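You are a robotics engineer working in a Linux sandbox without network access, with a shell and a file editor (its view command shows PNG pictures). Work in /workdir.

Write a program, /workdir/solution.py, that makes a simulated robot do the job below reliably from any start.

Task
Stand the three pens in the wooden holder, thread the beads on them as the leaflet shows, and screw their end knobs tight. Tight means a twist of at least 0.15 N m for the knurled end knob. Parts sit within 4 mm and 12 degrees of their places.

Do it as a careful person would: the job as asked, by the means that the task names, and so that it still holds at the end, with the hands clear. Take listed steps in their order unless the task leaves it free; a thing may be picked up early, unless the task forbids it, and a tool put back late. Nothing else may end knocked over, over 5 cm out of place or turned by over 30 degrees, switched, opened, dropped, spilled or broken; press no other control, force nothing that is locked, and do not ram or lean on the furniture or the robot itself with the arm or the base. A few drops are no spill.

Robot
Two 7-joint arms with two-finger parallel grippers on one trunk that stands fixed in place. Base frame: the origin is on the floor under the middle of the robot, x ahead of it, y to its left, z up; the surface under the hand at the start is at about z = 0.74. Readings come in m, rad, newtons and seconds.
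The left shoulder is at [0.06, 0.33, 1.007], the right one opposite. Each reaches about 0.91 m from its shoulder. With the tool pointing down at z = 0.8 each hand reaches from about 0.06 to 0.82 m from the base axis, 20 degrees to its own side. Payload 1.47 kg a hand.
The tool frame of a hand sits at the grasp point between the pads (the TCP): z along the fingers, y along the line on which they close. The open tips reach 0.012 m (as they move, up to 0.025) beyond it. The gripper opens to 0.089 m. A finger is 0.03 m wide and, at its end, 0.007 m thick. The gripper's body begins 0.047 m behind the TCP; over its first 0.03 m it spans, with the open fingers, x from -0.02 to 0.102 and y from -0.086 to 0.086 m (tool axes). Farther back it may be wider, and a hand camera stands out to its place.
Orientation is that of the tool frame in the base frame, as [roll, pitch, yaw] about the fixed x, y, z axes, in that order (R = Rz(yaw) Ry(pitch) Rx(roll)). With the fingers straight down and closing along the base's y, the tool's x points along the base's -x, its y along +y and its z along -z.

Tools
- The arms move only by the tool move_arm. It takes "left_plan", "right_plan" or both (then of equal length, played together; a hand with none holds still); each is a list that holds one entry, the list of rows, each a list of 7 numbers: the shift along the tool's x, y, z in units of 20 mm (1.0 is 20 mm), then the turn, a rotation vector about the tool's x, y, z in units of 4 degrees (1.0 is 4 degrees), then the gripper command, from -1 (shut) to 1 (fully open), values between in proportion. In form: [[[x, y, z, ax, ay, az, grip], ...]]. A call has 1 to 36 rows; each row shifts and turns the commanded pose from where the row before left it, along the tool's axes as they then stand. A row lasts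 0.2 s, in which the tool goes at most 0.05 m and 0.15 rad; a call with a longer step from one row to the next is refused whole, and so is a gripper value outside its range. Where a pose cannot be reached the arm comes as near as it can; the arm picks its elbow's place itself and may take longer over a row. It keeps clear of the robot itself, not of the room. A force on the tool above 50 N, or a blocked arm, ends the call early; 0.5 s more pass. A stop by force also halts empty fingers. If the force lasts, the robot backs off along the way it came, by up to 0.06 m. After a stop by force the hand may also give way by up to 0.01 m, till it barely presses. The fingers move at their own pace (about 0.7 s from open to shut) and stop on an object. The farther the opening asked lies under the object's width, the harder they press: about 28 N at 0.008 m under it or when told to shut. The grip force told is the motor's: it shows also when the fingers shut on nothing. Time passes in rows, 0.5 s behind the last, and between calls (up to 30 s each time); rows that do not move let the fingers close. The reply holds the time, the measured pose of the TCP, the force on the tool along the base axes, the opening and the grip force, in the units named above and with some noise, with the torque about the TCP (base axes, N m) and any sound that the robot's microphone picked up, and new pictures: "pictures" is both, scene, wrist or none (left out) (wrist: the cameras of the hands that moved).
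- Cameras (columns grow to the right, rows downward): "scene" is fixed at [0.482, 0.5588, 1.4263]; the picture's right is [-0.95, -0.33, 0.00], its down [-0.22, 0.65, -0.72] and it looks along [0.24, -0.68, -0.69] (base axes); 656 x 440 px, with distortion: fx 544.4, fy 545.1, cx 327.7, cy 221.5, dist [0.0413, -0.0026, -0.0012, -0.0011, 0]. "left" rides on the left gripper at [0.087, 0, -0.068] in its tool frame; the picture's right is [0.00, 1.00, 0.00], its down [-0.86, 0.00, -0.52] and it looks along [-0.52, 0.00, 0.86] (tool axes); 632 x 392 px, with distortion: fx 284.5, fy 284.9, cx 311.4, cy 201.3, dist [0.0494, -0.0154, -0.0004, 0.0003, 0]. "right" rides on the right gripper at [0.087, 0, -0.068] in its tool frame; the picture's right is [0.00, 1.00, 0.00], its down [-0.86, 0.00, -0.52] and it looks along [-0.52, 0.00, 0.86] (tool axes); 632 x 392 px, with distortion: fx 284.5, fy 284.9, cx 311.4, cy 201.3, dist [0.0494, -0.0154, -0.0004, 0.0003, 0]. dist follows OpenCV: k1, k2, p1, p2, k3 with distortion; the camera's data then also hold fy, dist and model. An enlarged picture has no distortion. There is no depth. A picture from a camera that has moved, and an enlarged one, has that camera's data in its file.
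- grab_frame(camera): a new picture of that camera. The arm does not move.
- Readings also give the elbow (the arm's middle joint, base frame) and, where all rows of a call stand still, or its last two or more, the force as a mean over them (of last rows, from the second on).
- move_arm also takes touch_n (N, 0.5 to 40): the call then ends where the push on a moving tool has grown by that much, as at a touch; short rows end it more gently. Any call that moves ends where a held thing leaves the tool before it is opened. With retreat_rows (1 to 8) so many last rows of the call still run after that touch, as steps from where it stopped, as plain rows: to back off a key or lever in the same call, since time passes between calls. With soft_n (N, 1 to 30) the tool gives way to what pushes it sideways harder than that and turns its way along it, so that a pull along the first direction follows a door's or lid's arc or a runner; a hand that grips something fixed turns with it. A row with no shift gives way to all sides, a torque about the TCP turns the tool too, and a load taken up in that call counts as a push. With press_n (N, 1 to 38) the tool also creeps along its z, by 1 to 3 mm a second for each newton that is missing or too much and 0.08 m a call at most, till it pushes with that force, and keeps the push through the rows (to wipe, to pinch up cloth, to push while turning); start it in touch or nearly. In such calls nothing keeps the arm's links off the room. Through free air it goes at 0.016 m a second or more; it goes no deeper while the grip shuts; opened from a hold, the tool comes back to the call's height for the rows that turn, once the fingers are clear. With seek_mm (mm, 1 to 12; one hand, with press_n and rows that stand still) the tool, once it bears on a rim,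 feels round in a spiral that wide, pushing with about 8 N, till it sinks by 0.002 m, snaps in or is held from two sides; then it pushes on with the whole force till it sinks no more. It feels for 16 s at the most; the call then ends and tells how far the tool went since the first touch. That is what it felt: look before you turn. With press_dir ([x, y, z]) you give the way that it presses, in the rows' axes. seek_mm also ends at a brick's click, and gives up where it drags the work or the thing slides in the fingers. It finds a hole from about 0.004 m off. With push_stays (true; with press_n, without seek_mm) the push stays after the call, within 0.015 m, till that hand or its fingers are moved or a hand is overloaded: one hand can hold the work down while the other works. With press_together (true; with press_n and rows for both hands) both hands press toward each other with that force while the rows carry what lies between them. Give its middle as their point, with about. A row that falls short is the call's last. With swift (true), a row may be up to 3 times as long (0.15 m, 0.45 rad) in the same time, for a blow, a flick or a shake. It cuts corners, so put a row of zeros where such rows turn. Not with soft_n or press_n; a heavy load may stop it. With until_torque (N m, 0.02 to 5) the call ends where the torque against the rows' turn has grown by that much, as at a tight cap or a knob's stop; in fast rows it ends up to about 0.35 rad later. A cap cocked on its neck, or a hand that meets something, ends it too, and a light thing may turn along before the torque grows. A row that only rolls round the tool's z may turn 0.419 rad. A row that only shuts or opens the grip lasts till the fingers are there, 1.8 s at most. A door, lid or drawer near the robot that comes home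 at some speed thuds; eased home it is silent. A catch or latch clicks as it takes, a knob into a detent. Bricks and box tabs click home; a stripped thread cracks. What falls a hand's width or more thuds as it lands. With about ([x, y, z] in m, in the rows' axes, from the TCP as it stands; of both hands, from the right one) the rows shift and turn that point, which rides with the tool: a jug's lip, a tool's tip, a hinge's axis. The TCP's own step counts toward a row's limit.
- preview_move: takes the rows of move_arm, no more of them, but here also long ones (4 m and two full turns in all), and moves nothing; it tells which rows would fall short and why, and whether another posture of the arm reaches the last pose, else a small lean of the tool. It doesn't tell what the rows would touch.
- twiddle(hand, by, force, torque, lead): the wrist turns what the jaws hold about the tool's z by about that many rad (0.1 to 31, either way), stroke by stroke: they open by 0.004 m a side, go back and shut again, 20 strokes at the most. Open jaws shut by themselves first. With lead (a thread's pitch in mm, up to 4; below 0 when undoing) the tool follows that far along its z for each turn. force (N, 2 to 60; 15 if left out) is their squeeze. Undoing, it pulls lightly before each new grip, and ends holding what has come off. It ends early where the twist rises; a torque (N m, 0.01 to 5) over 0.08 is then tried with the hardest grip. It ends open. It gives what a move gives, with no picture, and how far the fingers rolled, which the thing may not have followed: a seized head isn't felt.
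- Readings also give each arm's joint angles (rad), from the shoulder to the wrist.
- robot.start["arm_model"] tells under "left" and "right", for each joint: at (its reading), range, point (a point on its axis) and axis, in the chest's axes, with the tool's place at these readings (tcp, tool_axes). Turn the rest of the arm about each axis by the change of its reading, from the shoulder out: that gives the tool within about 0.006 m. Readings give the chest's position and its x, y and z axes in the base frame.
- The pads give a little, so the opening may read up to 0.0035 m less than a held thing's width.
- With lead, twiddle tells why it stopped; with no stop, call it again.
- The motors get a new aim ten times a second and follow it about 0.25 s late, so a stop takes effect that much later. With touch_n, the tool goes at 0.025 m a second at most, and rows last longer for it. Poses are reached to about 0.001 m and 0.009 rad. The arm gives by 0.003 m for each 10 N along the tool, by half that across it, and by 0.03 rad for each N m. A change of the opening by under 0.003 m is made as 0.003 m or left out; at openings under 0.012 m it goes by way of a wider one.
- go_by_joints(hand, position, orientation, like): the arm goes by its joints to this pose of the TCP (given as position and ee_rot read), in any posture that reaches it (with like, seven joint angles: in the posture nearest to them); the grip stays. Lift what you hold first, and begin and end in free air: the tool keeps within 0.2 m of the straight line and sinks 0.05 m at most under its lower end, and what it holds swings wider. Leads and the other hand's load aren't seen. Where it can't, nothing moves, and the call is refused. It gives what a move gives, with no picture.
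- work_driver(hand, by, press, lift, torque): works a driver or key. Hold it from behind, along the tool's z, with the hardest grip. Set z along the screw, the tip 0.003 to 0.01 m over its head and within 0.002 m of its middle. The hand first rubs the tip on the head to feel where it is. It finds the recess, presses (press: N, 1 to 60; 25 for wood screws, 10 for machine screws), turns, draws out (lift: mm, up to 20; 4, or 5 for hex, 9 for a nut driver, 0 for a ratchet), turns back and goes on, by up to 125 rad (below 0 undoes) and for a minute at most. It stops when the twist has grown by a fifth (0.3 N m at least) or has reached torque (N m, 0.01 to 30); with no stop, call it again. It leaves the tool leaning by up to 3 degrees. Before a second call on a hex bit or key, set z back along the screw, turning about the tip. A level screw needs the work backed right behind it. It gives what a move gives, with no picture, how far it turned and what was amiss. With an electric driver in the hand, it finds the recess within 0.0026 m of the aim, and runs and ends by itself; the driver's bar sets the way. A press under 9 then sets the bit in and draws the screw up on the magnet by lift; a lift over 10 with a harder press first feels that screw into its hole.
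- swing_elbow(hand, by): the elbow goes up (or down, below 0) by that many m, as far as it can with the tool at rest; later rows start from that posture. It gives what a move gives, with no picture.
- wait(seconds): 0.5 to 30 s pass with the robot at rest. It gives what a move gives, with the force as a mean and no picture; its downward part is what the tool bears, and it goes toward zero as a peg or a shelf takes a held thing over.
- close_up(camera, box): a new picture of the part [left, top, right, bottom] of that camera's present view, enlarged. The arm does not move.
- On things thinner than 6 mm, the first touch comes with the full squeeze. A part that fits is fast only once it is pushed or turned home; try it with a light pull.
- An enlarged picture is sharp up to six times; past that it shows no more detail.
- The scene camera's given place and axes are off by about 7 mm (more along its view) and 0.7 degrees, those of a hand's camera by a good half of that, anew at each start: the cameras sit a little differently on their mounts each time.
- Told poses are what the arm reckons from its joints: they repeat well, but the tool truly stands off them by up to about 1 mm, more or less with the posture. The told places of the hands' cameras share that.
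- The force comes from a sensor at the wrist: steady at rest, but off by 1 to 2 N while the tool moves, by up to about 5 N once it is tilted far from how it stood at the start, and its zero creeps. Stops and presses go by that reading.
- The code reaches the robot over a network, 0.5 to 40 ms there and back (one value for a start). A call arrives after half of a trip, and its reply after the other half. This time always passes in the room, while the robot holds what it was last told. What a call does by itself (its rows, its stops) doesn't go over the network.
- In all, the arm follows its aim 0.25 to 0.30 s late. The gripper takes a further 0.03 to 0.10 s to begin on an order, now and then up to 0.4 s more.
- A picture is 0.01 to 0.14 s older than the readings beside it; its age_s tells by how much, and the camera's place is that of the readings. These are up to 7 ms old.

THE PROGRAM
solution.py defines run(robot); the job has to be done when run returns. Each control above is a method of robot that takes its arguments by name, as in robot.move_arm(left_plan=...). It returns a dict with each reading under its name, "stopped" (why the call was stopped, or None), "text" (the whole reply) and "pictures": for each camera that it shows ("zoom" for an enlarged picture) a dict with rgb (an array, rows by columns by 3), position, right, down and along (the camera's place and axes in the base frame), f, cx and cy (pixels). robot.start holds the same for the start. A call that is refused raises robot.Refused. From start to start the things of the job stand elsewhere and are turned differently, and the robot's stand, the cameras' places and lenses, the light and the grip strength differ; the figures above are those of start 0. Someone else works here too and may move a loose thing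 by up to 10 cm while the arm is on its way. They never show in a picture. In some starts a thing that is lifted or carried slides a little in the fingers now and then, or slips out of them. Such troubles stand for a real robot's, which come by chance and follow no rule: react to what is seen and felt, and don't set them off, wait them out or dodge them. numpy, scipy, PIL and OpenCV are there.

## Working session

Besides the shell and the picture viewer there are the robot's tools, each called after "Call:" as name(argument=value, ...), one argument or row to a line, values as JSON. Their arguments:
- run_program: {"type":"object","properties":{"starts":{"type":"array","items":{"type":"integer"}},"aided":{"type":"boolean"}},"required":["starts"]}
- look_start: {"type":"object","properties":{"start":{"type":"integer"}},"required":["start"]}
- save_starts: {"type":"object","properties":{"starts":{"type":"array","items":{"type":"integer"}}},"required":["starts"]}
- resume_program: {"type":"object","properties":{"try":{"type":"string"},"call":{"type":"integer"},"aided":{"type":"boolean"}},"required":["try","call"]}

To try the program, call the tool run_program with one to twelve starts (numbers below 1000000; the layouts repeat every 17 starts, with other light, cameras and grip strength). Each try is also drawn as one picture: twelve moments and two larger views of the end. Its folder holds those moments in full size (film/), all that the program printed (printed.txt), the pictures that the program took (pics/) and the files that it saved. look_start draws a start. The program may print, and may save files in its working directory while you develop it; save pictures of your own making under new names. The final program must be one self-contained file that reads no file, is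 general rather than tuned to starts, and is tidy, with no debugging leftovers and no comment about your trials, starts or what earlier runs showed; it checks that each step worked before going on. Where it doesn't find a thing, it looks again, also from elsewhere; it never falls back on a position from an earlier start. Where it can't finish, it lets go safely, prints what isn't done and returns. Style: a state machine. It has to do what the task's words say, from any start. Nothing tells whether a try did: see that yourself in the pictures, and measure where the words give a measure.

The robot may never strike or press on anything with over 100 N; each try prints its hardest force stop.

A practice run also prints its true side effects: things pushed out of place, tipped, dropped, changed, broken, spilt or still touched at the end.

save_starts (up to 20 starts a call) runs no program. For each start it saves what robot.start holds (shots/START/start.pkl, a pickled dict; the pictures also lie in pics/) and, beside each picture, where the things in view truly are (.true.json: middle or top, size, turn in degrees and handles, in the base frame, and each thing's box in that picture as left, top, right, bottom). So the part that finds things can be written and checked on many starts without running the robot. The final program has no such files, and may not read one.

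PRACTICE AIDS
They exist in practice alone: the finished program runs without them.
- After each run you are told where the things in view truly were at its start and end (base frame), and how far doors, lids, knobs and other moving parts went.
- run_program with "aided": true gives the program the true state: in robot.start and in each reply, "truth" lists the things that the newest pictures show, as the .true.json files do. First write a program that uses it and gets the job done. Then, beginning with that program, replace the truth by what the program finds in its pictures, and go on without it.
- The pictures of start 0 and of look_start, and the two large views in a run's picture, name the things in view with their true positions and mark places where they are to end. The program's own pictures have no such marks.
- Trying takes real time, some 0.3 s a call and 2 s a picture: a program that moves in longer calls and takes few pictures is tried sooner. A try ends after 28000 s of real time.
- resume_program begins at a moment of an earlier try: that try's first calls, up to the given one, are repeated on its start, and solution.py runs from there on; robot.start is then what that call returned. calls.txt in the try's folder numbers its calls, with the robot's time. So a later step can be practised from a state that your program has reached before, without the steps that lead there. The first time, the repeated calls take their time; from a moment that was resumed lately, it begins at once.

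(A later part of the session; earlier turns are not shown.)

```bash
cd /workdir && wc -l dev/p*.py && cat dev/p1_geom.py dev/p2_view.py
```

```text
  103 dev/p1_geom.py
  292 dev/p2_view.py
  127 dev/p3_holder.py
  213 dev/p4_parts.py
  227 dev/p5_hand.py
  412 dev/p6_bench.py
  512 dev/p7_job.py
 1886 total
"""Beaded pens: stand three pens in the holder, thread the beads, screw the knobs tight.

All lengths are in metres and all angles in radians, in the robot's base frame.
"""
import itertools

import cv2
import numpy as np
from scipy.optimize import least_squares
from scipy.spatial.transform import Rotation

MM = 0.001
DEG = np.pi / 180
UP = np.array([0.0, 0.0, 1.0])


# ------------------------------------------------------------------ geometry

def unit(v):
    v = np.asarray(v, float)
    return v / np.maximum(np.linalg.norm(v, axis=-1, keepdims=True), 1e-12)


def norm(v):
    return float(np.linalg.norm(v))


def wrap(angle, period=2 * np.pi):
    return (angle + period / 2) % period - period / 2


def heading(yaw):
    return np.array([np.cos(yaw), np.sin(yaw), 0.0])


def bearing(v):
    return float(np.arctan2(v[1], v[0]))


def at_height(point, z):
    return np.array([point[0], point[1], z])


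def angle_between(a, b):
    return float(np.arccos(np.clip(unit(a) @ unit(b), -1, 1)))


def turn(rotvec):
    return cv2.Rodrigues(np.asarray(rotvec, float))[0]


def rotvec(matrix):
    return Rotation.from_matrix(matrix).as_rotvec()


def frame_along(axis, hint=(1.0, 0.0, 0.0)):
    """Axes whose z is `axis` and whose x is as near to `hint` as can be."""
    z = unit(axis)
    y = np.cross(z, hint)
    if norm(y) < 1e-3:
        y = np.cross(z, np.roll(hint, 1))
    y = unit(y)
    return np.column_stack([np.cross(y, z), y, z])


def tool_axes(azimuth, pitch=0.0):
    """Fingers down with the camera towards `azimuth`, then raised that way by `pitch`."""
    return frame_along(-UP, heading(azimuth)) @ turn([0, pitch, 0])


class Pose:
    """A place `p` and axes `R`; a part's z is its own axis."""

    def __init__(self, p, R=np.eye(3)):
        self.p = np.array(p, float)
        self.R = np.array(R, float)

    @property
    def axis(self):
        return self.R[:, 2]

    def __call__(self, local):
        return np.asarray(local, float) @ self.R.T + self.p

    def __mul__(self, other):
        return Pose(self(other.p), self.R @ other.R)

    def inverse(self):
        return Pose(-self.R.T @ self.p, self.R.T)

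    def local(self, points):
        return (np.asarray(points, float) - self.p) @ self.R

    def shifted(self, by):
        return Pose(self.p + by, self.R)

    def nudged(self, x):
        """Moved by x[:3] and turned by x[3:6], both in its own axes."""
        return Pose(self(x[:3]), self.R @ turn(x[3:6]))


def upright(point, yaw=0.0):
    return Pose(point, turn(UP * yaw))


# ------------------------------------------------------------------ pictures

CAMERA_MOUNT = Pose([0.087, 0.0, -0.068], frame_along([-0.517, 0.0, 0.856], [0.0, 1.0, 0.0]))
FINGER_HALF_WIDTH = 0.0165
FINGER_BLOCKS = ((-0.001, 0.010, -0.05, 0.026), (0.0, 0.016, -0.05, 0.006), (0.0, 0.05, -0.06, -0.018))
COLOUR_MIX = np.array([[0.33, 0.34, 0.33], [1.1, -1.1, 0.0], [0.45, 0.45, -0.9]], np.float32)


class View:
    """One picture. `fix` is the camera's true seat relative to its told place; `table` the table's colour."""

    def __init__(self, picture, fix=Pose([0, 0, 0]), mount=CAMERA_MOUNT, table=(100, 90, 70), opening=0.09):
        self.rgb = np.asarray(picture['rgb'])
        self.table = np.asarray(table, np.float32)
        self.opening = opening
        axes = np.column_stack([picture['right'], picture['down'], picture['along']])
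        self.told = Pose(picture['position'], Rotation.from_matrix(axes).as_matrix())
        self.pose = self.told * fix
        self.tool = self.told * mount.inverse()
        self.focal = np.array([picture['f'], picture.get('fy', picture['f'])], float)
        self.centre = np.array([picture['cx'], picture['cy']], float)
        self.dist = np.array(picture.get('dist', np.zeros(5)), float)
        self.size = np.array(self.rgb.shape[1::-1])
        self.floor = 0.12 * float(np.percentile(self.rgb[::4, ::4], 90)) + 2
        self._blurred = {}

    @property
    def eye(self):
        return self.pose.p

    def pixels(self, local):
        depth = np.maximum(local[..., 2], 1e-3)
        x = np.clip(local[..., 0] / depth, -2, 2)
        y = np.clip(local[..., 1] / depth, -2, 2)
        k1, k2, p1, p2, _ = self.dist
        r2 = x * x + y * y
        gain = 1 + k1 * r2 + k2 * r2 * r2
        u = x * gain + 2 * p1 * x * y + p2 * (r2 + 2 * x * x)
        v = y * gain + 2 * p2 * x * y + p1 * (r2 + 2 * y * y)
        return np.stack([u, v], -1) * self.focal + self.centre

    def project(self, points):
        return self.pixels(self.pose.local(points))

    def inside(self, uv, margin=2):
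        return np.all((uv >= margin) & (uv <= self.size - 1 - margin), axis=-1)

    def ray(self, uv):
        uv = np.asarray(uv, float)
        local = np.r_[(uv - self.centre) / self.focal, 1.0]
        for _ in range(8):
            local[:2] += (uv - self.pixels(local)) / self.focal * 0.9
        return unit(self.pose.R @ local)

    def on_level(self, uv, z):
        ray = self.ray(uv)
        return self.eye + ray * (z - self.eye[2]) / ray[2]

    def scale(self, point):
        """Pixels per metre at that point."""
        return self.focal[0] / max(self.pose.local(point)[2], 0.01)

    def blurred(self, blur):
        if blur not in self._blurred:
            self._blurred[blur] = cv2.GaussianBlur(self.rgb.astype(np.float32), (0, 0), blur)
        return self._blurred[blur]

    def tones(self, blur):
        """Log brightness and two log colour ratios."""
        return np.log(self.blurred(blur) + self.floor) @ COLOUR_MIX.T

    def colours(self, points):
        """The colours at those of the points that are in sight."""
        uv = self.project(points)
        return sample(self.blurred(1.1), uv[None])[0][self.inside(uv) & ~behind_fingers(self, points)]

    def tint(self, rgb):
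        """The same three tones, counted from those of the table."""
        floor = 0.04 * self.table.mean()
        return np.log((rgb + floor) / (self.table + floor)) @ COLOUR_MIX.T


def sample(image, uv, border=cv2.BORDER_REPLICATE):
    uv = uv.astype(np.float32)
    return cv2.remap(image, uv[..., 0], uv[..., 1], cv2.INTER_LINEAR, borderMode=border)


def behind_fingers(view, points):
    """Which of the points the hand's own fingers hide."""
    eye, half = view.tool.local(view.eye), view.opening / 2
    rays = view.tool.local(points) - eye
    hidden = np.zeros(rays.shape[:-1], bool)
    for inner, outer, low, high in FINGER_BLOCKS:
        for side in (1, -1):
            a = (np.array([-FINGER_HALF_WIDTH, side * (half + inner), low]) - eye) / (rays + 1e-9)
            b = (np.array([FINGER_HALF_WIDTH, side * (half + outer), high]) - eye) / (rays + 1e-9)
            enter, leave = np.minimum(a, b).max(-1), np.maximum(a, b).min(-1)
            hidden |= (enter < leave) & (enter < 1) & (leave > 0)
    return hidden


class Plan:
    """A picture redrawn as a map of the level plane at height z."""

    def __init__(self, view, z, low, high, step=MM):
        self.view, self.z, self.step = view, z, step
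        self.low = np.array(low[:2], float)
        x, y = np.meshgrid(np.arange(low[0], high[0], step), np.arange(low[1], high[1], step))
        self.points = np.stack([x, y, np.full_like(x, z)], -1)
        self.uv = view.project(self.points)
        self.seen = view.inside(self.uv) & (view.pose.local(self.points)[..., 2] > 0.02)
        self.seen[self.seen] = ~behind_fingers(view, self.points[self.seen])
        blur = max(0.7, 0.4 * step * view.scale(view.on_level(view.size / 2, z)))
        self.tint = view.tint(sample(view.blurred(blur), self.uv))

    def point(self, column_row):
        return np.r_[self.low + np.asarray(column_row) * self.step, self.z]

    def cells(self, points):
        return (np.asarray(points)[..., :2] - self.low) / self.step

    def covered(self, points):
        """The cells that a body with these corner points hides."""
        eye = self.view.eye
        return polygon(self.seen.shape, self.cells(eye + (points - eye) * (self.z - eye[2]) / (points - eye)[:, 2:])) > 0

    def edges(self):
        """The cells in which something other than a bare surface shows."""
        tint = cv2.GaussianBlur(self.tint, (0, 0), 0.8)
        slope = np.sqrt((cv2.Sobel(tint, cv2.CV_32F, 1, 0) ** 2 + cv2.Sobel(tint, cv2.CV_32F, 0, 1) ** 2).sum(-1)) / 8
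        return (slope > 0.045) & self.seen

    def at(self, cell_map, points):
        return sample(cell_map.astype(np.float32), self.cells(points)[None], cv2.BORDER_CONSTANT)[0]


def polygon(shape, cells):
    mask = np.zeros(shape, np.float32)
    cv2.fillConvexPoly(mask, cv2.convexHull(np.round(cells * 8).astype(np.int32)), 1.0, cv2.LINE_8, 3)
    return mask


# ------------------------------------------------------------------ outlines
# An outline is a list of edges in a part's own axes. An edge is (name, points, tangents).

def line(name, a, b, count):
    a, b = np.array(a, float), np.array(b, float)
    share = (np.arange(count)[:, None] + 0.5) / count
    return name, a + share * (b - a), np.tile(unit(b - a), (count, 1))


def ring(name, radius, z, count, start=0.0, span=2 * np.pi):
    a = start + span * (np.arange(count) + 0.5) / count
    points = np.column_stack([radius * np.cos(a), radius * np.sin(a), np.full(count, z)])
    return name, points, np.column_stack([-np.sin(a), np.cos(a), np.zeros(count)])


def only(edge, keep):
    return edge[0], edge[1][keep], edge[2][keep]


def moved(edge, pose):
    return edge[0], pose(edge[1]), edge[2] @ pose.R.T


def flanks(name, radius, z0, z1, eye, count):
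    """The two sides of a cylinder as seen from `eye`."""
    swing = np.arccos(min(radius / max(norm(eye[:2]), 1e-6), 1.0))
    sides = [radius * heading(bearing(eye) + sign * swing) for sign in (1, -1)]
    return [line(name, sides[0] + UP * z0, sides[0] + UP * z1, count),
            line(name, sides[1] + UP * z1, sides[1] + UP * z0, count)]


def hexagon(flats, z=0.0):
    return np.array([flats / np.sqrt(3) * heading((30 + 60 * k) * DEG) + UP * z for k in range(6)])


class Trace:
    """A part's outline as it falls in one view."""

    def __init__(self, view, outline, pose, hidden=None):
        edges = [e for e in outline(pose.local(view.eye)) if len(e[1])]
        self.view = view
        names = np.concatenate([[e[0]] * len(e[1]) for e in edges])
        local = np.vstack([e[1] for e in edges])
        tangents = np.vstack([e[2] for e in edges])
        uv = view.project(pose(local))
        along = unit(view.project(pose(local + 0.1 * MM * tangents)) - uv)
        keep = view.inside(uv, 4)
        if hidden is not None:
            keep &= ~hidden(view, pose(local))
        self.names, self.local, self.uv, self.along = names[keep], local[keep], uv[keep], along[keep]
        self.across = self.along[:, ::-1] * [1, -1]

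    def slopes(self, pose):
        """How each point's pixel moves with the six ways of nudging the pose."""
        return np.stack([(self.view.project(pose.nudged(step)(self.local)) - self.uv) / 1e-5
                         for step in 1e-5 * np.eye(6)], -1)

    def edges(self, reach, blur):
        """For each point the nearby edge: its offset in pixels and its strength."""
        offsets = np.arange(-reach - 1, reach + 1.01, 0.5)
        lines = self.uv[:, None] + offsets[:, None] * self.across[:, None]
        image = self.view.blurred(blur)
        profile = np.mean([sample(image, lines + shift * blur * self.along[:, None])
                           for shift in (-3, -1.5, 0, 1.5, 3)], 0)
        profile = (profile / (profile.mean(1, keepdims=True) + self.view.floor)) @ COLOUR_MIX.T
        strength = np.linalg.norm(profile[:, 2:] - profile[:, :-2], axis=-1) * blur
        offsets = offsets[1:-1]
        left, mid, right = strength[:, :-2], strength[:, 1:-1], strength[:, 2:]
        worth = (mid > left) * (mid >= right) * mid / (mid + 0.03)
        worth = worth * np.exp(-0.5 * (offsets[1:-1] / (0.8 * reach)) ** 2)
        rows, best = np.arange(len(mid)), worth.argmax(1)
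        a, b, c = left[rows, best], mid[rows, best], right[rows, best]
        fine = np.clip(0.25 * (a - c) / np.minimum(a - 2 * b + c, -1e-9), -0.5, 0.5)
        return offsets[1:-1][best] + fine, b * (worth[rows, best] > 0)

    def match_map(self, reach, shrink):
        """How well the outline matches for each shift of it in the picture."""
        tones = cv2.resize(self.view.tones(0.6 + 0.5 * shrink), None, fx=1 / shrink, fy=1 / shrink,
                           interpolation=cv2.INTER_AREA)
        gx, gy = cv2.Sobel(tones, cv2.CV_32F, 1, 0) / 8, cv2.Sobel(tones, cv2.CV_32F, 0, 1) / 8
        xx, yy, xy = (gx * gx).sum(-1), (gy * gy).sum(-1), (gx * gy).sum(-1)
        damp = xx + yy + 2 * np.median(xx + yy) + 1e-5
        n = int(np.ceil(reach / shrink))
        cos2, sin2 = np.pad((xx - yy) / damp, n + 1), np.pad(2 * xy / damp, n + 1)
        total = np.zeros((2 * n + 1, 2 * n + 1), np.float32)
        cells = np.round((self.uv + 0.5) / shrink - 0.5).astype(int) + 1
        for (u, v), (a, b) in zip(cells, self.across):
            window = np.s_[v:v + 2 * n + 1, u:u + 2 * n + 1]
            total += np.float32(a * a - b * b) * cos2[window] + np.float32(2 * a * b) * sin2[window]
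        return total / max(len(cells), 1), (np.arange(2 * n + 1) - n) * shrink


def search(view, outline, pose, spread, reach, hidden=None):
    """Slide the outline over the picture by up to `reach`; gives the best pose and its match."""
    trace = Trace(view, outline, pose, hidden)
    if len(trace.uv) < 8:
        return pose, 0.0
    pixels = reach * view.scale(pose(trace.local.mean(0)))
    total, shifts = trace.match_map(pixels, int(np.clip(round(view.scale(pose.p) * 0.15 * MM), 1, 3)))
    total -= 0.03 * (shifts[:, None] ** 2 + shifts ** 2) / pixels ** 2
    row, column = np.unravel_index(total.argmax(), total.shape)
    slopes = trace.slopes(pose).reshape(-1, 6) * spread
    wanted = np.tile([shifts[column], shifts[row]], len(trace.uv))
    step = np.linalg.solve(slopes.T @ slopes + len(wanted) * 0.3 * np.eye(6), slopes.T @ wanted)
    return pose.nudged(step * spread), float(total.max())


class Fit:
    """A part's pose refined on the edges in one or more views.

    `spread` is how far the pose may be from `prior` in each of its six ways, and `support` the
    share of each named edge that was found where the fitted outline has it.
    """

    def __init__(self, views, outline, pose, spread, hidden=None, prior=None, reaches=(7, 4, 3, 2)):
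        prior = prior or pose
        spread = np.asarray(spread, float)
        self.pose, self.support, self.share, self.count = pose, {}, 0.0, 0
        for reach in reaches:
            rows, offsets, weights, names = [], [], [], []
            for view in views:
                trace = Trace(view, outline, self.pose, hidden)
                if len(trace.uv):
                    offset, strength = trace.edges(reach, 1.5 if reach > 4 else 1.1)
                    rows.append(np.einsum('ni,nij->nj', trace.across, trace.slopes(self.pose)))
                    offsets.append(offset)
                    weights.append(strength ** 2 / (strength ** 2 + 0.02 ** 2))
                    names.append(trace.names)
            if not rows:
                return
            rows, offsets = np.vstack(rows) * spread, np.concatenate(offsets)
            weights, names = np.concatenate(weights), np.concatenate(names)
            drift = self.pose.inverse() * prior
            pull = np.r_[drift.p, rotvec(drift.R)] / spread
            step = np.zeros(6)
            for width in (reach, 0.5 * reach, 0.3 * reach, 0.3 * reach, 0.3 * reach):
                w = weights / (1 + ((offsets - rows @ step) / width) ** 2) ** 2
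                step = np.linalg.solve(rows.T @ (rows * w[:, None]) + np.eye(6), rows.T @ (offsets * w) + pull)
            self.pose = self.pose.nudged(step * spread)
        good = np.exp(-0.5 * (offsets - rows @ step) ** 2) * np.minimum(weights / 0.4, 1)
        self.count = len(good)
        self.support = {str(name): float(good[names == name].mean()) for name in set(names)}
        self.share = float(good.mean())


def spread(x, y, z, tilt, spin):
    """How unsure a pose is: millimetres along its axes, degrees of tilt and of spin."""
    return np.array([x * MM, y * MM, z * MM, tilt * DEG, tilt * DEG, spin * DEG])
```

```bash
cd /workdir && cat dev/p3_holder.py dev/p4_parts.py
```

```text
# ------------------------------------------------------------------ the holder
# Its pose is the middle of its top, with x along the row of holes.

TABLE = 0.74
HOLDER_SIZE = np.array([170, 75, 42]) * MM
HOLDER_TOP = TABLE + HOLDER_SIZE[2]
HOLES = {k: np.array([k * 56 * MM, 0.0, -1.2 * MM]) for k in (-1, 0, 1)}
DESK = np.array([0.28, -0.62]), np.array([0.95, 0.55])      # where things are looked for

TINTS = {'table': (0.0, 0.0), 'wood': (0.19, 0.28), 'grey': (-0.1, -0.21), 'white': (-0.06, -0.15),
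         'pink': (0.5, -0.14), 'teal': (-1.2, -0.62), 'purple': (0.34, -0.67), 'red': (1.1, 0.26),
         'orange': (0.52, 0.81), 'yellow': (0.12, 1.15), 'green': (-0.7, 0.17), 'blue': (-0.62, -0.82)}


def likeness(tint, colour):
    """From 0 to 1: how much these tints look like that colour, in light or in shade."""
    wanted = np.array(TINTS[colour], np.float32)
    size = norm(wanted)
    stronger = tint[..., 1:] @ wanted / size - size
    aside = tint[..., 1:] @ wanted[::-1].dot([[1, 0], [0, -1]]).astype(np.float32) / size
    like = np.exp(-0.5 * (stronger / (0.03 + 0.3 * size)) ** 2 - 0.5 * (aside / (0.04 + 0.11 * size)) ** 2)
    return (like * (tint[..., 0] > (-0.7 if colour == 'white' else -1.7))).astype(np.float32)


def hole_outline(eye):
    corners = hexagon(12.4 * MM)
    return [line('hole', 0.85 * corners[i - 1] + 0.15 * corners[i], 0.15 * corners[i - 1] + 0.85 * corners[i], 4)
            for i in range(6)]


def holder_outline(eye):
    x, y, _ = HOLDER_SIZE / 2
    edges = []
    for sign in (1, -1):
        edges.append(line('side', [sign * (8 * MM - x), sign * y, 0], [sign * (x - 8 * MM), sign * y, 0], 30))
        edges.append(line('end', [sign * x, sign * (y - 8 * MM), 0], [sign * x, sign * (8 * MM - y), 0], 20))
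    return edges


def holder_corners(holder, grow=0.0, z=0.0):
    x, y, _ = HOLDER_SIZE / 2 + grow
    return holder([[x, y, z], [-x, y, z], [-x, -y, z], [x, -y, z]])


def wood_ends_at(view, holder):
    """Whether there is wood just inside each edge of the top that shows, and none just beyond it."""
    eye = holder.local(view.eye)
    for _, points, tangents in holder_outline(eye):
        out = np.cross(UP, tangents[0]) * np.sign(np.cross(UP, tangents[0]) @ points[0])
        beyond = [(6 * MM, False)] if (eye - points[0]) @ out < 0 else []
        for offset, wanted in [(-5 * MM, True)] + beyond:
            colours = view.colours(holder(points + offset * out))
            if len(colours) > 5 and ((likeness(view.tint(colours), 'wood') > 0.25).mean() > 0.3) != wanted:
                return False
    return True


def fit_holder(view, holder, reach=8 * MM, turns=(0,), slides=(0,)):
    """The holder's pose from the edges of its top, or None if it is not about there."""
    best = 0.45, None
    for degrees, slide in itertools.product(turns, slides):
        pose, _ = search(view, holder_outline, holder * upright([slide, 0, 0], degrees * DEG),
                         spread(8, 8, 0.01, 0.01, 0.1), reach, behind_fingers)
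        fit = Fit([view], holder_outline, pose, spread(5, 5, 0.3, 0.05, 4), behind_fingers, reaches=(10, 7, 4, 3, 2))
        support = min(fit.support.get('side', 0), fit.support.get('end', 0))
        if support > best[0] and fit.count > 33 and wood_ends_at(view, fit.pose):
            best = support, upright(at_height(fit.pose.p, HOLDER_TOP), bearing(fit.pose.R[:, 0]))
    return best[1]


def spot_holder(view):
    """The holder's pose from the patch of wood colour, or None."""
    plan = Plan(view, HOLDER_TOP, *DESK, step=2 * MM)
    wood = (likeness(plan.tint, 'wood') > 0.25) & plan.seen
    vote = np.where(wood, 1.0, -0.6 * plan.seen).astype(np.float32)
    rough = plan.point(np.unravel_index(cv2.blur(vote, (35, 35)).argmax(), vote.shape)[::-1])
    shift = (view.eye - rough) * HOLDER_SIZE[2] / (view.eye[2] - TABLE)
    best = 0.0, None
    for yaw in np.arange(0, 180, 3) * DEG:
        top = holder_corners(upright([0, 0, 0], yaw))
        shape = polygon((141, 141), np.vstack([top, top + shift])[:, :2] / plan.step + 70)
        score = cv2.filter2D(vote, -1, shape, borderType=cv2.BORDER_CONSTANT) / shape.sum()
        if score.max() > best[0]:
            best = score.max(), upright(plan.point(np.unravel_index(score.argmax(), score.shape)[::-1]), yaw)
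    return fit_holder(view, best[1], 15 * MM, (0, 7, -7), (0, 0.022, -0.022)) if best[0] > 0.25 else None


def sight_holes(view, holder):
    """The pixel of each empty hole that this view shows."""
    found = {}
    for k, hole in HOLES.items():
        pose, match = search(view, hole_outline, holder * Pose(hole), spread(9, 9, 0.01, 0.01, 0.01), 20 * MM,
                             behind_fingers)
        fit = Fit([view], hole_outline, pose, spread(2, 2, 15, 0.01, 5), behind_fingers, reaches=(4, 3, 2))
        if fit.share > 0.7 and fit.count == 24:
            found[k] = view.project(fit.pose.p)
    return found


def calibrate(views, holder):
    """How the camera sits on its mount, the holder's pose, and the miss that is left (m)."""
    sightings = [(view, HOLES[k], uv) for view in views for k, uv in sight_holes(view, holder).items()]
    if len(sightings) < 7:
        return None
    unsure = np.r_[spread(4, 4, 6, 0.5, 0.5), spread(20, 20, 0.7, 0.05, 10)]

    def unpack(x):
        return Pose([0, 0, 0]).nudged((x * unsure)[:6]), holder.nudged((x * unsure)[6:])

    def misses(x):
        fix, pose = unpack(x)
        return np.concatenate([(view.pixels((view.told * fix).local(pose(hole))) - uv) / view.scale(pose.p)
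                               for view, hole, uv in sightings])

    best = least_squares(lambda x: np.r_[misses(x) / (0.25 * MM), 0.7 * x], np.zeros(12), loss='soft_l1').x
    return (*unpack(best), float(np.percentile(np.abs(misses(best)), 80)))


def lettering(view, holder, side):
    """How much print there is on the long face at that side (1 or -1) of the holder."""
    x, z = np.meshgrid(np.arange(-60, 60, 0.5) * MM, np.arange(-34, -8, 0.5) * MM)
    face = holder(np.stack([x, np.full_like(x, side * HOLDER_SIZE[1] / 2), z], -1))
    tone = view.tint(sample(view.blurred(1.1), view.project(face)))[..., 0]
    ink = cv2.morphologyEx(cv2.GaussianBlur(tone, (0, 0), 1), cv2.MORPH_BLACKHAT, np.ones((1, 13), np.uint8))
    return float(np.percentile(ink, 95))


# ------------------------------------------------------------------ beads and knobs
# Their pose is their middle, with z along the bore.

BEAD_COLOURS = ('white', 'pink', 'red', 'orange', 'yellow', 'green', 'blue')
PART_HEIGHT = 16 * MM
TRAY_FLOOR = TABLE + 4 * MM
PETAL_CENTRE = 0.517        # a petal is a circle around this share of the flower's radius


class Turned:
    """The outline of a bead or knob, from its profile (radius, z) and the rings on it, in mm."""

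    def __init__(self, profile, rings, petals=0):
        profile = np.array(profile, float) * MM
        self.rings, self.petals = rings, petals
        self.radius = profile[:, 0].max()
        steps = np.linspace(0, len(profile) - 1, 25)
        radius, z = (np.interp(steps, np.arange(len(profile)), column)[:, None] for column in profile.T)
        a = np.arange(180) * 2 * DEG
        if petals:
            off = wrap(a, 2 * np.pi / petals)
            radius = radius * (PETAL_CENTRE * np.cos(off) + np.sqrt((1 - PETAL_CENTRE) ** 2 - (PETAL_CENTRE * np.sin(off)) ** 2))
        self.surface = np.stack([radius * np.cos(a), radius * np.sin(a), z + 0 * a], -1).reshape(-1, 3)

    def __call__(self, eye):
        edges = [self.silhouette(eye)]
        for name, radius, z, widest in self.rings:
            if angle_between(eye - UP * z * MM, UP * z) < widest * DEG:
                edges.append(ring(name, radius * MM, z * MM, 20))
        return edges

    def silhouette(self, eye, sectors=100):
        seen = self.surface @ frame_along(eye)
        flat = seen[:, :2] / (norm(eye) - seen[:, 2:])
        sector = (np.arctan2(flat[:, 1], flat[:, 0]) / (2 * np.pi) * sectors + sectors).astype(int) % sectors
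        order = np.lexsort((np.linalg.norm(flat, axis=1), sector))
        rim = self.surface[order[np.r_[np.diff(sector[order]) > 0, True]]]
        return 'rim', rim[::2], unit(np.roll(rim, -1, 0) - np.roll(rim, 1, 0))[::2]

    def standing(self):
        return [turn(UP * yaw) for yaw in (np.arange(6) * 12 * DEG if self.petals else [0.0])]

    def toppled(self):
        """Every other way in which it may have come to rest."""
        tilts = {ROUND: (30, 50, 70, 90), FLOWER: (90,), KNOB: (90, 135, 180)}[self]
        return [frame_along(heading(yaw) * np.sin(tilt * DEG) + UP * np.cos(tilt * DEG), UP) @ spin
                for tilt in tilts for yaw in np.arange(16 if tilt < 180 else 1) * 22.5 * DEG
                for spin in self.standing()[::3]]


def both_ends(*rings):
    return [(name, radius, end * z, widest) for end in (1, -1) for name, radius, z, widest in rings]


BORE = both_ends(('mouth', 3.35, 8.0, 70), ('bore', 2.12, 6.85, 40))
ROUND = Turned([(9.5 * np.cos(a), 9.5 * np.sin(a)) for a in np.linspace(-1, 1, 25)],
               BORE + both_ends(('flat', 5.27, 8.0, 70)))
FLOWER = Turned([(7.75, -8), (11.13, -6), (11.6, -3), (11.94, 0), (11.6, 3), (11.13, 6), (7.75, 8)], BORE, petals=5)
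KNOB = Turned([(6.3, -8), (6.9, -7.4), (6.9, 2.85), (6.7, 4.05), (2.96, 8)],
              [('flat', 2.96, 8, 70), ('shoulder', 6.7, 4.05, 45)])


def peaks(score, least, apart, count=5):
    """The (row, column) of the highest tops of a map."""
    tops = np.argwhere((score >= cv2.dilate(score, np.ones((apart, apart), np.uint8))) & (score > least))
    return sorted(tops, key=lambda top: -score[tuple(top)])[:count]


def colour_spots(view, colour):
    """Where there are patches of that colour of about a bead's size."""
    plan = Plan(view, TRAY_FLOOR + 10 * MM, *DESK, step=2 * MM)
    r = np.hypot(*np.mgrid[-11:12, -11:12]) * plan.step
    disc, around = r < 8.5 * MM, (r > 16 * MM) & (r < 22 * MM)
    kernel = (disc / disc.sum() - 2 * around / around.sum()).astype(np.float32)
    score = cv2.filter2D(likeness(plan.tint, colour) * plan.seen, -1, kernel)
    return [plan.point(top[::-1]) for top in peaks(score, 0.15, 11)]


def outline_spots(view, shape, orientations):
    """Where in an enlarged picture the shape's outline matches."""
    z = TRAY_FLOOR + PART_HEIGHT / 2
    middle = view.on_level(view.size / 2, z)
    shrink = int(np.clip(round(view.scale(middle) * 0.4 * MM), 1, 3))
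    maps = [Trace(view, shape, Pose(middle, axes)).match_map(view.size[0] / 2, shrink) for axes in orientations]
    shifts = maps[0][1]
    tops = peaks(np.max([total for total, _ in maps], 0), 0.22, int(view.scale(middle) * 16 * MM / shrink))
    return [view.on_level(view.size / 2 + shifts[top[::-1]], z) for top in tops]


def fit_resting(view, shape, point, orientations, reach=7 * MM):
    """The best fit of a shape that rests near that point in one of these orientations."""
    starts = [search(view, shape, Pose(point, axes), spread(5, 5, 5, 0.01, 0.01), reach, behind_fingers)
              for axes in orientations]
    starts.sort(key=lambda start: -start[1])
    tilt = 1.0 if orientations[0][2, 2] > 0.99 else 10.0
    fits = [Fit([view], shape, Pose(view.on_level(view.project(pose.p), point[2]), pose.R),
                spread(3, 3, 3, tilt, 10 if shape.petals else 0.01), behind_fingers) for pose, _ in starts[:4]]
    return max(fits, key=lambda fit: fit.share * (fit.count > 25))


def colour_at(view, point):
    """The name of the colour of the bead at that point."""
    facing = Pose(point, frame_along(view.eye - point))
    points = np.vstack([ring('', radius * MM, 0.0, 16)[1] for radius in (4, 5.5, 7)])
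    tint = np.median(view.tint(sample(view.blurred(1.1), view.project(facing(points))[None])[0]), 0)
    likes = {colour: float(likeness(tint, colour)) for colour in BEAD_COLOURS}
    print('      tint', tint, max(likes, key=likes.get), round(max(likes.values()), 2))  #DBG
    return max(likes, key=likes.get) if max(likes.values()) > 0.001 else None


def identify(view, shape, point):
    """The pose of the part near that point if it has that shape, be it standing or toppled."""
    rivals = (KNOB, ROUND) if shape is KNOB else (ROUND, FLOWER)
    fits = [(rival, fit_resting(view, rival, point, rival.standing())) for rival in rivals]
    if max(fit.share for _, fit in fits) < 0.75:
        fits += [(rival, fit_resting(view, rival, point, rival.toppled())) for rival in rivals]
    best, fit = max(fits, key=lambda pair: pair[1].share)
    print('   candidate', point, [round(f.share, 2) for _, f in fits], fit.pose.p, fit.pose.axis)  #DBG
    return fit.pose if best is shape and fit.share > 0.55 else None


# ------------------------------------------------------------------ pens
# A pen's pose is its tip, with z towards the rod and two corners of the barrel along y.

PEN_COLOURS = ('pink', 'teal', 'purple')        # left to right, seen from the holder's lettered side
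BARREL = 13 * MM, 82 * MM
COLLAR_TOP = 86 * MM
PEN_LENGTH = 140 * MM
PEN_SEATED = TABLE + 6 * MM         # height of the tip in the holder
PEN_ON_RAILS = TABLE + 18 * MM      # height of its axis


def pen_outline(eye):
    corners = hexagon(12 * MM)
    facing = [np.dot(eye - corners[i], corners[i] + corners[i - 1]) > 0 for i in range(6)]
    edges = flanks('rod', 1.5 * MM, COLLAR_TOP + 8 * MM, PEN_LENGTH - 2 * MM, eye, 7)
    for i in range(6):
        if facing[i] != facing[(i + 1) % 6]:
            edges.append(line('barrel', corners[i] + UP * (BARREL[0] + 2 * MM), corners[i] + UP * BARREL[1], 20))
        if facing[i]:
            for z, shrink in ((BARREL[0] - MM, 0.85), (BARREL[1], 1.0)):
                edges.append(line('end', shrink * corners[i - 1] + UP * z, shrink * corners[i] + UP * z, 3))
    if eye[2] > COLLAR_TOP + 10 * MM:
        edges.append(ring('collar', 5.6 * MM, COLLAR_TOP, 12))
    for side in (1, -1):
        across = heading(bearing(eye) + side * np.pi / 2)
        edges.append(line('cone', across * 0.6 * MM, across * 4.4 * MM + UP * 10 * MM, 5))
    return edges


def pen_spots(view, colour):
    """Middle and direction of each barrel-sized patch of that colour."""
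    plan = Plan(view, PEN_ON_RAILS, *DESK, step=2 * MM)
    like = np.sqrt(likeness(plan.tint, colour)) * plan.seen
    rows, columns = np.mgrid[-26:27, -26:27] * plan.step
    yaws, scores = np.arange(0, 180, 4) * DEG, []
    for yaw in yaws:
        along = np.abs(columns * np.cos(yaw) + rows * np.sin(yaw))
        across = np.abs(rows * np.cos(yaw) - columns * np.sin(yaw))
        inside = (along < 35 * MM) & (across < 6.5 * MM)
        around = (along < 48 * MM) & (across < 20 * MM) & ((along > 38 * MM) | (across > 10 * MM))
        scores.append(cv2.filter2D(like, -1, (inside / inside.sum() - 2 * around / around.sum()).astype(np.float32)))
    return [(plan.point(top[::-1]), yaws[np.argmax(scores, 0)[tuple(top)]])
            for top in peaks(np.max(scores, 0), 0.25, 25, 3)]


def lying_pen(middle, yaw):
    return Pose(middle - heading(yaw) * np.mean(BARREL), frame_along(heading(yaw), UP))


def fit_lying_pen(view, pen):
    pose, _ = search(view, pen_outline, pen, spread(0.01, 6, 6, 0.01, 0.01), 8 * MM, behind_fingers)
    return Fit([view], pen_outline, pose, [6 * MM, 4 * MM, 4 * MM, 4 * DEG, 1.5 * DEG, 2 * DEG], behind_fingers,
               reaches=(10, 7, 4, 3, 2))


def end_for_end(pen):
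    return lying_pen(pen([0, 0, np.mean(BARREL)]), bearing(-pen.axis))


def rod_contrast(view, pen):
    """How clearly a thin line shows where this pose has the rod."""
    across, along = np.meshgrid(np.arange(-7, 7.1, 0.5) * MM, np.arange(COLLAR_TOP + 5 * MM, PEN_LENGTH, 2 * MM))
    points = pen(along[..., None] * UP) + across[..., None] * unit(np.cross(pen.axis, view.eye - pen.p))
    uv = view.project(points)
    seen = (view.inside(uv) & ~behind_fingers(view, points)).all(1)
    if seen.sum() < 5:
        return 0.0
    tone = sample(view.tones(0.8)[..., 0], uv[seen])
    return float(np.abs(np.median(2 * tone[:, 10:-10] - tone[:, 5:-15] - tone[:, 15:-5], 0)).max())


def pen_colour(view, pen):
    """Which pen's colour the barrel has."""
    points = pen(np.outer(np.linspace(0.02, 0.075, 12), UP))
    tint = np.median(view.tint(sample(view.blurred(1.1), view.project(points)[None])[0]), 0)
    return min(PEN_COLOURS, key=lambda colour: norm(tint[1:] - TINTS[colour]))


def fit_standing_pen(view, pen):
    def hidden(view, points):
        return behind_fingers(view, points) | (points[:, 2] < HOLDER_TOP + 2 * MM)

    pose, _ = search(view, pen_outline, pen, spread(3, 3, 3, 0.01, 0.01), 5 * MM, hidden)
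    return Fit([view], pen_outline, pose, spread(1.5, 1.5, 4, 1, 4), hidden, prior=pen)


def rod_outline(eye, length):
    """The top `length` of a rod, in axes at its top."""
    edges = [ring('top', 0.85 * MM, 0.0, 12), ring('edge', 1.5 * MM, -0.7 * MM, 10, bearing(eye) + np.pi / 2, np.pi)]
    return edges + flanks('rod', 1.5 * MM, -length, -1.5 * MM, eye, 10)
```

```bash
cd /workdir && cat dev/p5_hand.py
```

```text
# ------------------------------------------------------------------ a hand

FULL_OPENING = 0.0889
FINGERTIP = 0.024       # how far the nearly shut fingers reach past the TCP
MAX_ROWS = 36
ARM_LENGTH = 0.649      # shoulder to wrist, stretched
WRIST_BACK = 0.247      # from the TCP back to the wrist, along the tool
WRIST_ASIDE = 0.076     # and across the tool
CAMERA_BLOCK = (0.0, 0.104, -1, 0.028, -0.1, -0.047)
BODY_BLOCK = (-0.055, 0.055, -1, 0.055, -0.26, -0.083)


class Trouble(Exception):
    """A step did not go as planned; the state machine looks again and starts it anew."""


class Hand:
    """One arm with its gripper and camera."""

    def __init__(self, robot, name):
        self.robot, self.name = robot, name
        self.side = 1 if name == 'left' else -1
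        start = robot.start
        chest = Pose(start['chest position'], np.transpose(start['chest axes']))
        self.shoulder = chest(start['arm_model'][name]['point'][0])
        self.reading = start
        self.aim = self.pose
        self.opening = FULL_OPENING
        self.held = None                # pose of the held thing in the tool's axes
        self.unsure = False             # it has slid so that this pose is not known
        self.fix = Pose([0, 0, 0])
        self.blank = View(start['pictures'][name])
        self.table = self.blank.table
        self.mount_samples = []
        self.view_of(start['pictures'][name])

    # readings

    def read(self, what):
        return self.reading[f'{self.name}_{what}']

    @property
    def pose(self):
        return Pose(self.read('position'), Rotation.from_euler('xyz', self.read('ee_rot')).as_matrix())

    @property
    def width(self):
        return self.read('grip_width')

    @property
    def holding(self):
        return self.opening == 0 and self.width > 8 * MM

    def call(self, control, **arguments):
        try:
            self.reading = getattr(self.robot, control)(**arguments)
        except self.robot.Refused as refusal:
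            raise Trouble(f'{control} was refused: {refusal}')
        return self.reading['stopped']

    # camera

    @property
    def mount(self):
        return CAMERA_MOUNT.nudged(np.median(self.mount_samples, 0))

    @property
    def camera(self):
        return self.pose * self.mount * self.fix

    def view_of(self, picture):
        if len(self.mount_samples) < 25:
            seen = (self.pose * CAMERA_MOUNT).inverse() * View(picture).told
            self.mount_samples.append(np.r_[seen.p, rotvec(seen.R)])
        return View(picture, self.fix, self.mount, self.table, self.width)

    def look(self, point=None, span=None):
        """A picture; with `point`, enlarged so that it is about `span` high around that point."""
        if point is None:
            return self.view_of(self.robot.grab_frame(camera=self.name)['pictures'][self.name])
        local = self.camera.local(point)
        size = self.blank.size
        zoom = np.clip(size[1] * max(local[2], 0.02) / (self.blank.focal[1] * span), 1.05, 6)
        half = np.round(size / zoom / 2)
        middle = np.clip(np.round(self.blank.pixels(local)), half, size - half)
        box = [int(v) for v in np.r_[middle - half, middle + half]]
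        return self.view_of(self.robot.close_up(camera=self.name, box=box)['pictures']['zoom'])

    def viewpoint(self, point, azimuth, distance, right=0.0, down=-0.3, pitch=0.0):
        """A tool pose in reach that shows `point` at that distance and that place in the picture."""
        for more in np.arange(0, 56, 5) * DEG:
            axes = tool_axes(azimuth, pitch + more)
            pose = Pose(point - axes @ CAMERA_MOUNT(np.array([right, down, 1.0]) * distance), axes)
            if self.can_reach(pose):
                return pose
        return None

    # reach

    def stretch(self, pose):
        """The length of arm that this pose needs."""
        to_shoulder = pose.local(self.shoulder) + [0, 0, WRIST_BACK]
        return float(np.hypot(to_shoulder[2], norm(to_shoulder[:2]) - WRIST_ASIDE))

    def outward(self, point):
        return bearing(point - self.shoulder)

    def twist(self, pose):
        """How far the camera's side is turned from the way that the arm points."""
        return wrap(bearing(np.cross(pose.R[:, 1], -UP)) - self.outward(pose([0, 0, -WRIST_BACK / 2])))

    def azimuth(self, pose):
        """The camera's side, counted so that the last joint never passes its end."""
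        return self.outward(pose([0, 0, -WRIST_BACK / 2])) + self.twist(pose)

    def can_reach(self, pose, spare=8 * MM):
        return 0.24 < self.stretch(pose) < ARM_LENGTH - spare and abs(self.twist(pose)) < 140 * DEG

    def raised(self, pose, z):
        """The pose at that height or above, drawn in as far as the arm's length asks."""
        if pose.p[2] >= z:
            return pose
        pose = Pose(at_height(pose.p, z), pose.R)
        while self.stretch(pose) > ARM_LENGTH - 3 * MM:
            pose = pose.shifted(-2 * MM * heading(self.outward(pose([0, 0, -WRIST_BACK]))))
        return pose

    def clearance(self, pose, points, opening=None):
        """The least distance between the hand at that pose and the points (x, y, z, radius)."""
        half = (self.opening if opening is None else opening) / 2
        blocks = [(-FINGER_HALF_WIDTH, FINGER_HALF_WIDTH, half + inner, half + outer, low, high)
                  for inner, outer, low, high in FINGER_BLOCKS]
        blocks += [(-0.022, 0.022, -1, half + 0.045, -0.085, -0.047), CAMERA_BLOCK, BODY_BLOCK]
        if self.holding:
            blocks.append((-0.012, 0.012, -1, 0.012, 0.0, 0.03))
        local = pose.local(points[:, :3])[:, None]
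        local[..., 1] = np.abs(local[..., 1])
        blocks = np.array(blocks)
        outside = np.maximum(np.maximum(blocks[:, ::2] - local, local - blocks[:, 1::2]), 0)
        return float((np.linalg.norm(outside, axis=-1) - points[:, 3:]).min())

    # motion

    def path(self, stops, step):
        """Poses from the present aim through the stops, one for each row."""
        poses = [self.aim]
        for end in stops:
            start = poses[-1]
            a0, a1 = self.azimuth(start), self.azimuth(end)
            lean0, lean1 = turn(-UP * a0) @ start.R, turn(-UP * a1) @ end.R
            lean = rotvec(lean0.T @ lean1)
            count = max(1, int(np.ceil(max(norm(end.p - start.p) / step, np.hypot(a1 - a0, norm(lean)) / 0.12))))
            poses += [Pose(start.p + t * (end.p - start.p), turn(UP * (a0 + t * (a1 - a0))) @ lean0 @ turn(t * lean))
                      for t in np.arange(1, count + 1) / count]
        return poses

    def send(self, steps, **options):
        grip = float(np.clip(2 * self.opening / FULL_OPENING - 1, -1, 1))
        rows = [[float(v) for v in np.r_[step.p / 0.02, rotvec(step.R) / (4 * DEG), grip]] for step in steps]
        return self.call('move_arm', **{f'{self.name}_plan': [rows]}, **options)

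    def move(self, *stops, step=0.03, settle=1, **options):
        """Go through the poses; gives the reason if the move was stopped on the way."""
        poses = self.path(stops, step)
        poses += poses[-1:] * settle
        for first in range(0, len(poses) - 1, MAX_ROWS):
            batch = poses[first:first + MAX_ROWS + 1]
            stopped = self.send([a.inverse() * b for a, b in zip(batch, batch[1:])], **options)
            error = batch[-1].inverse() * self.pose
            astray = 'press_n' not in options and (norm(error.p) > 6 * MM or norm(rotvec(error.R)) > 3 * DEG)
            if stopped or astray:
                self.aim = self.pose
                return stopped or 'the pose is out of reach'
            self.aim = batch[-1]
        if 'press_n' in options:
            self.aim = self.pose
        elif 'touch_n' not in options:
            self.aim = self.aim.nudged(0.3 * np.r_[error.p, rotvec(error.R)])
        return None

    def go(self, *stops, **options):
        """A move that has to arrive."""
        stopped = self.move(*stops, **options)
        if stopped:
            raise Trouble(f'{self.name} arm: {stopped}')

    def roll(self, angle, push=0.0, **options):
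        """Push on a little and turn clockwise about the tool's axis; gives the turn and why it ended early."""
        if abs(angle) < DEG:
            return 0.0, None
        before = self.azimuth(self.aim)
        count = int(np.ceil(abs(angle) / 0.41))
        stopped = self.send([Pose(UP * push)] + [upright([0, 0, 0], angle / count)] * count, **options)
        self.aim = self.pose if stopped else self.aim * upright(UP * push, angle)
        return before - self.azimuth(self.aim), stopped

    def lift_elbow(self, limit=0.39):
        """Swing the elbow back up once it has strayed out to the side or in to the trunk."""
        if not 0.12 < self.read('elbow')[1] * self.side < limit:
            was = self.read('elbow')  #DBG
            self.call('swing_elbow', hand=self.name, by=0.15)
            print('   elbow', self.name, was, self.read('elbow'), (self.pose.p - self.aim.p) / MM)  #DBG
            self.aim = self.pose

    def unwind(self):
        """With the upper arm upright, turn its two joints back, so that the elbow can later lean forward."""
        self.lift_elbow(0.35)
        joints = list(self.read('joint angles'))
        if abs(joints[0]) > 0.8:
            was = self.read('joint angles')  #DBG
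            joints[:3] = 0.0, joints[1] * np.cos(joints[0]), wrap(joints[0] + joints[2])
            self.call('go_by_joints', hand=self.name, position=list(self.read('position')),
                      orientation=list(self.read('ee_rot')), like=[float(angle) for angle in joints])
            print('   unwind', self.name, was, self.read('joint angles'), self.read('elbow'), (self.pose.p - self.aim.p) / MM)  #DBG
            self.aim = self.pose

    def grip(self, opening):
        self.opening = opening
        self.send([Pose([0, 0, 0])])

    def back_off(self, distance):
        self.go(self.aim * Pose([0, 0, -distance]), step=0.012)

    def rise(self, z):
        self.go(self.raised(self.aim, z), step=0.012)
```

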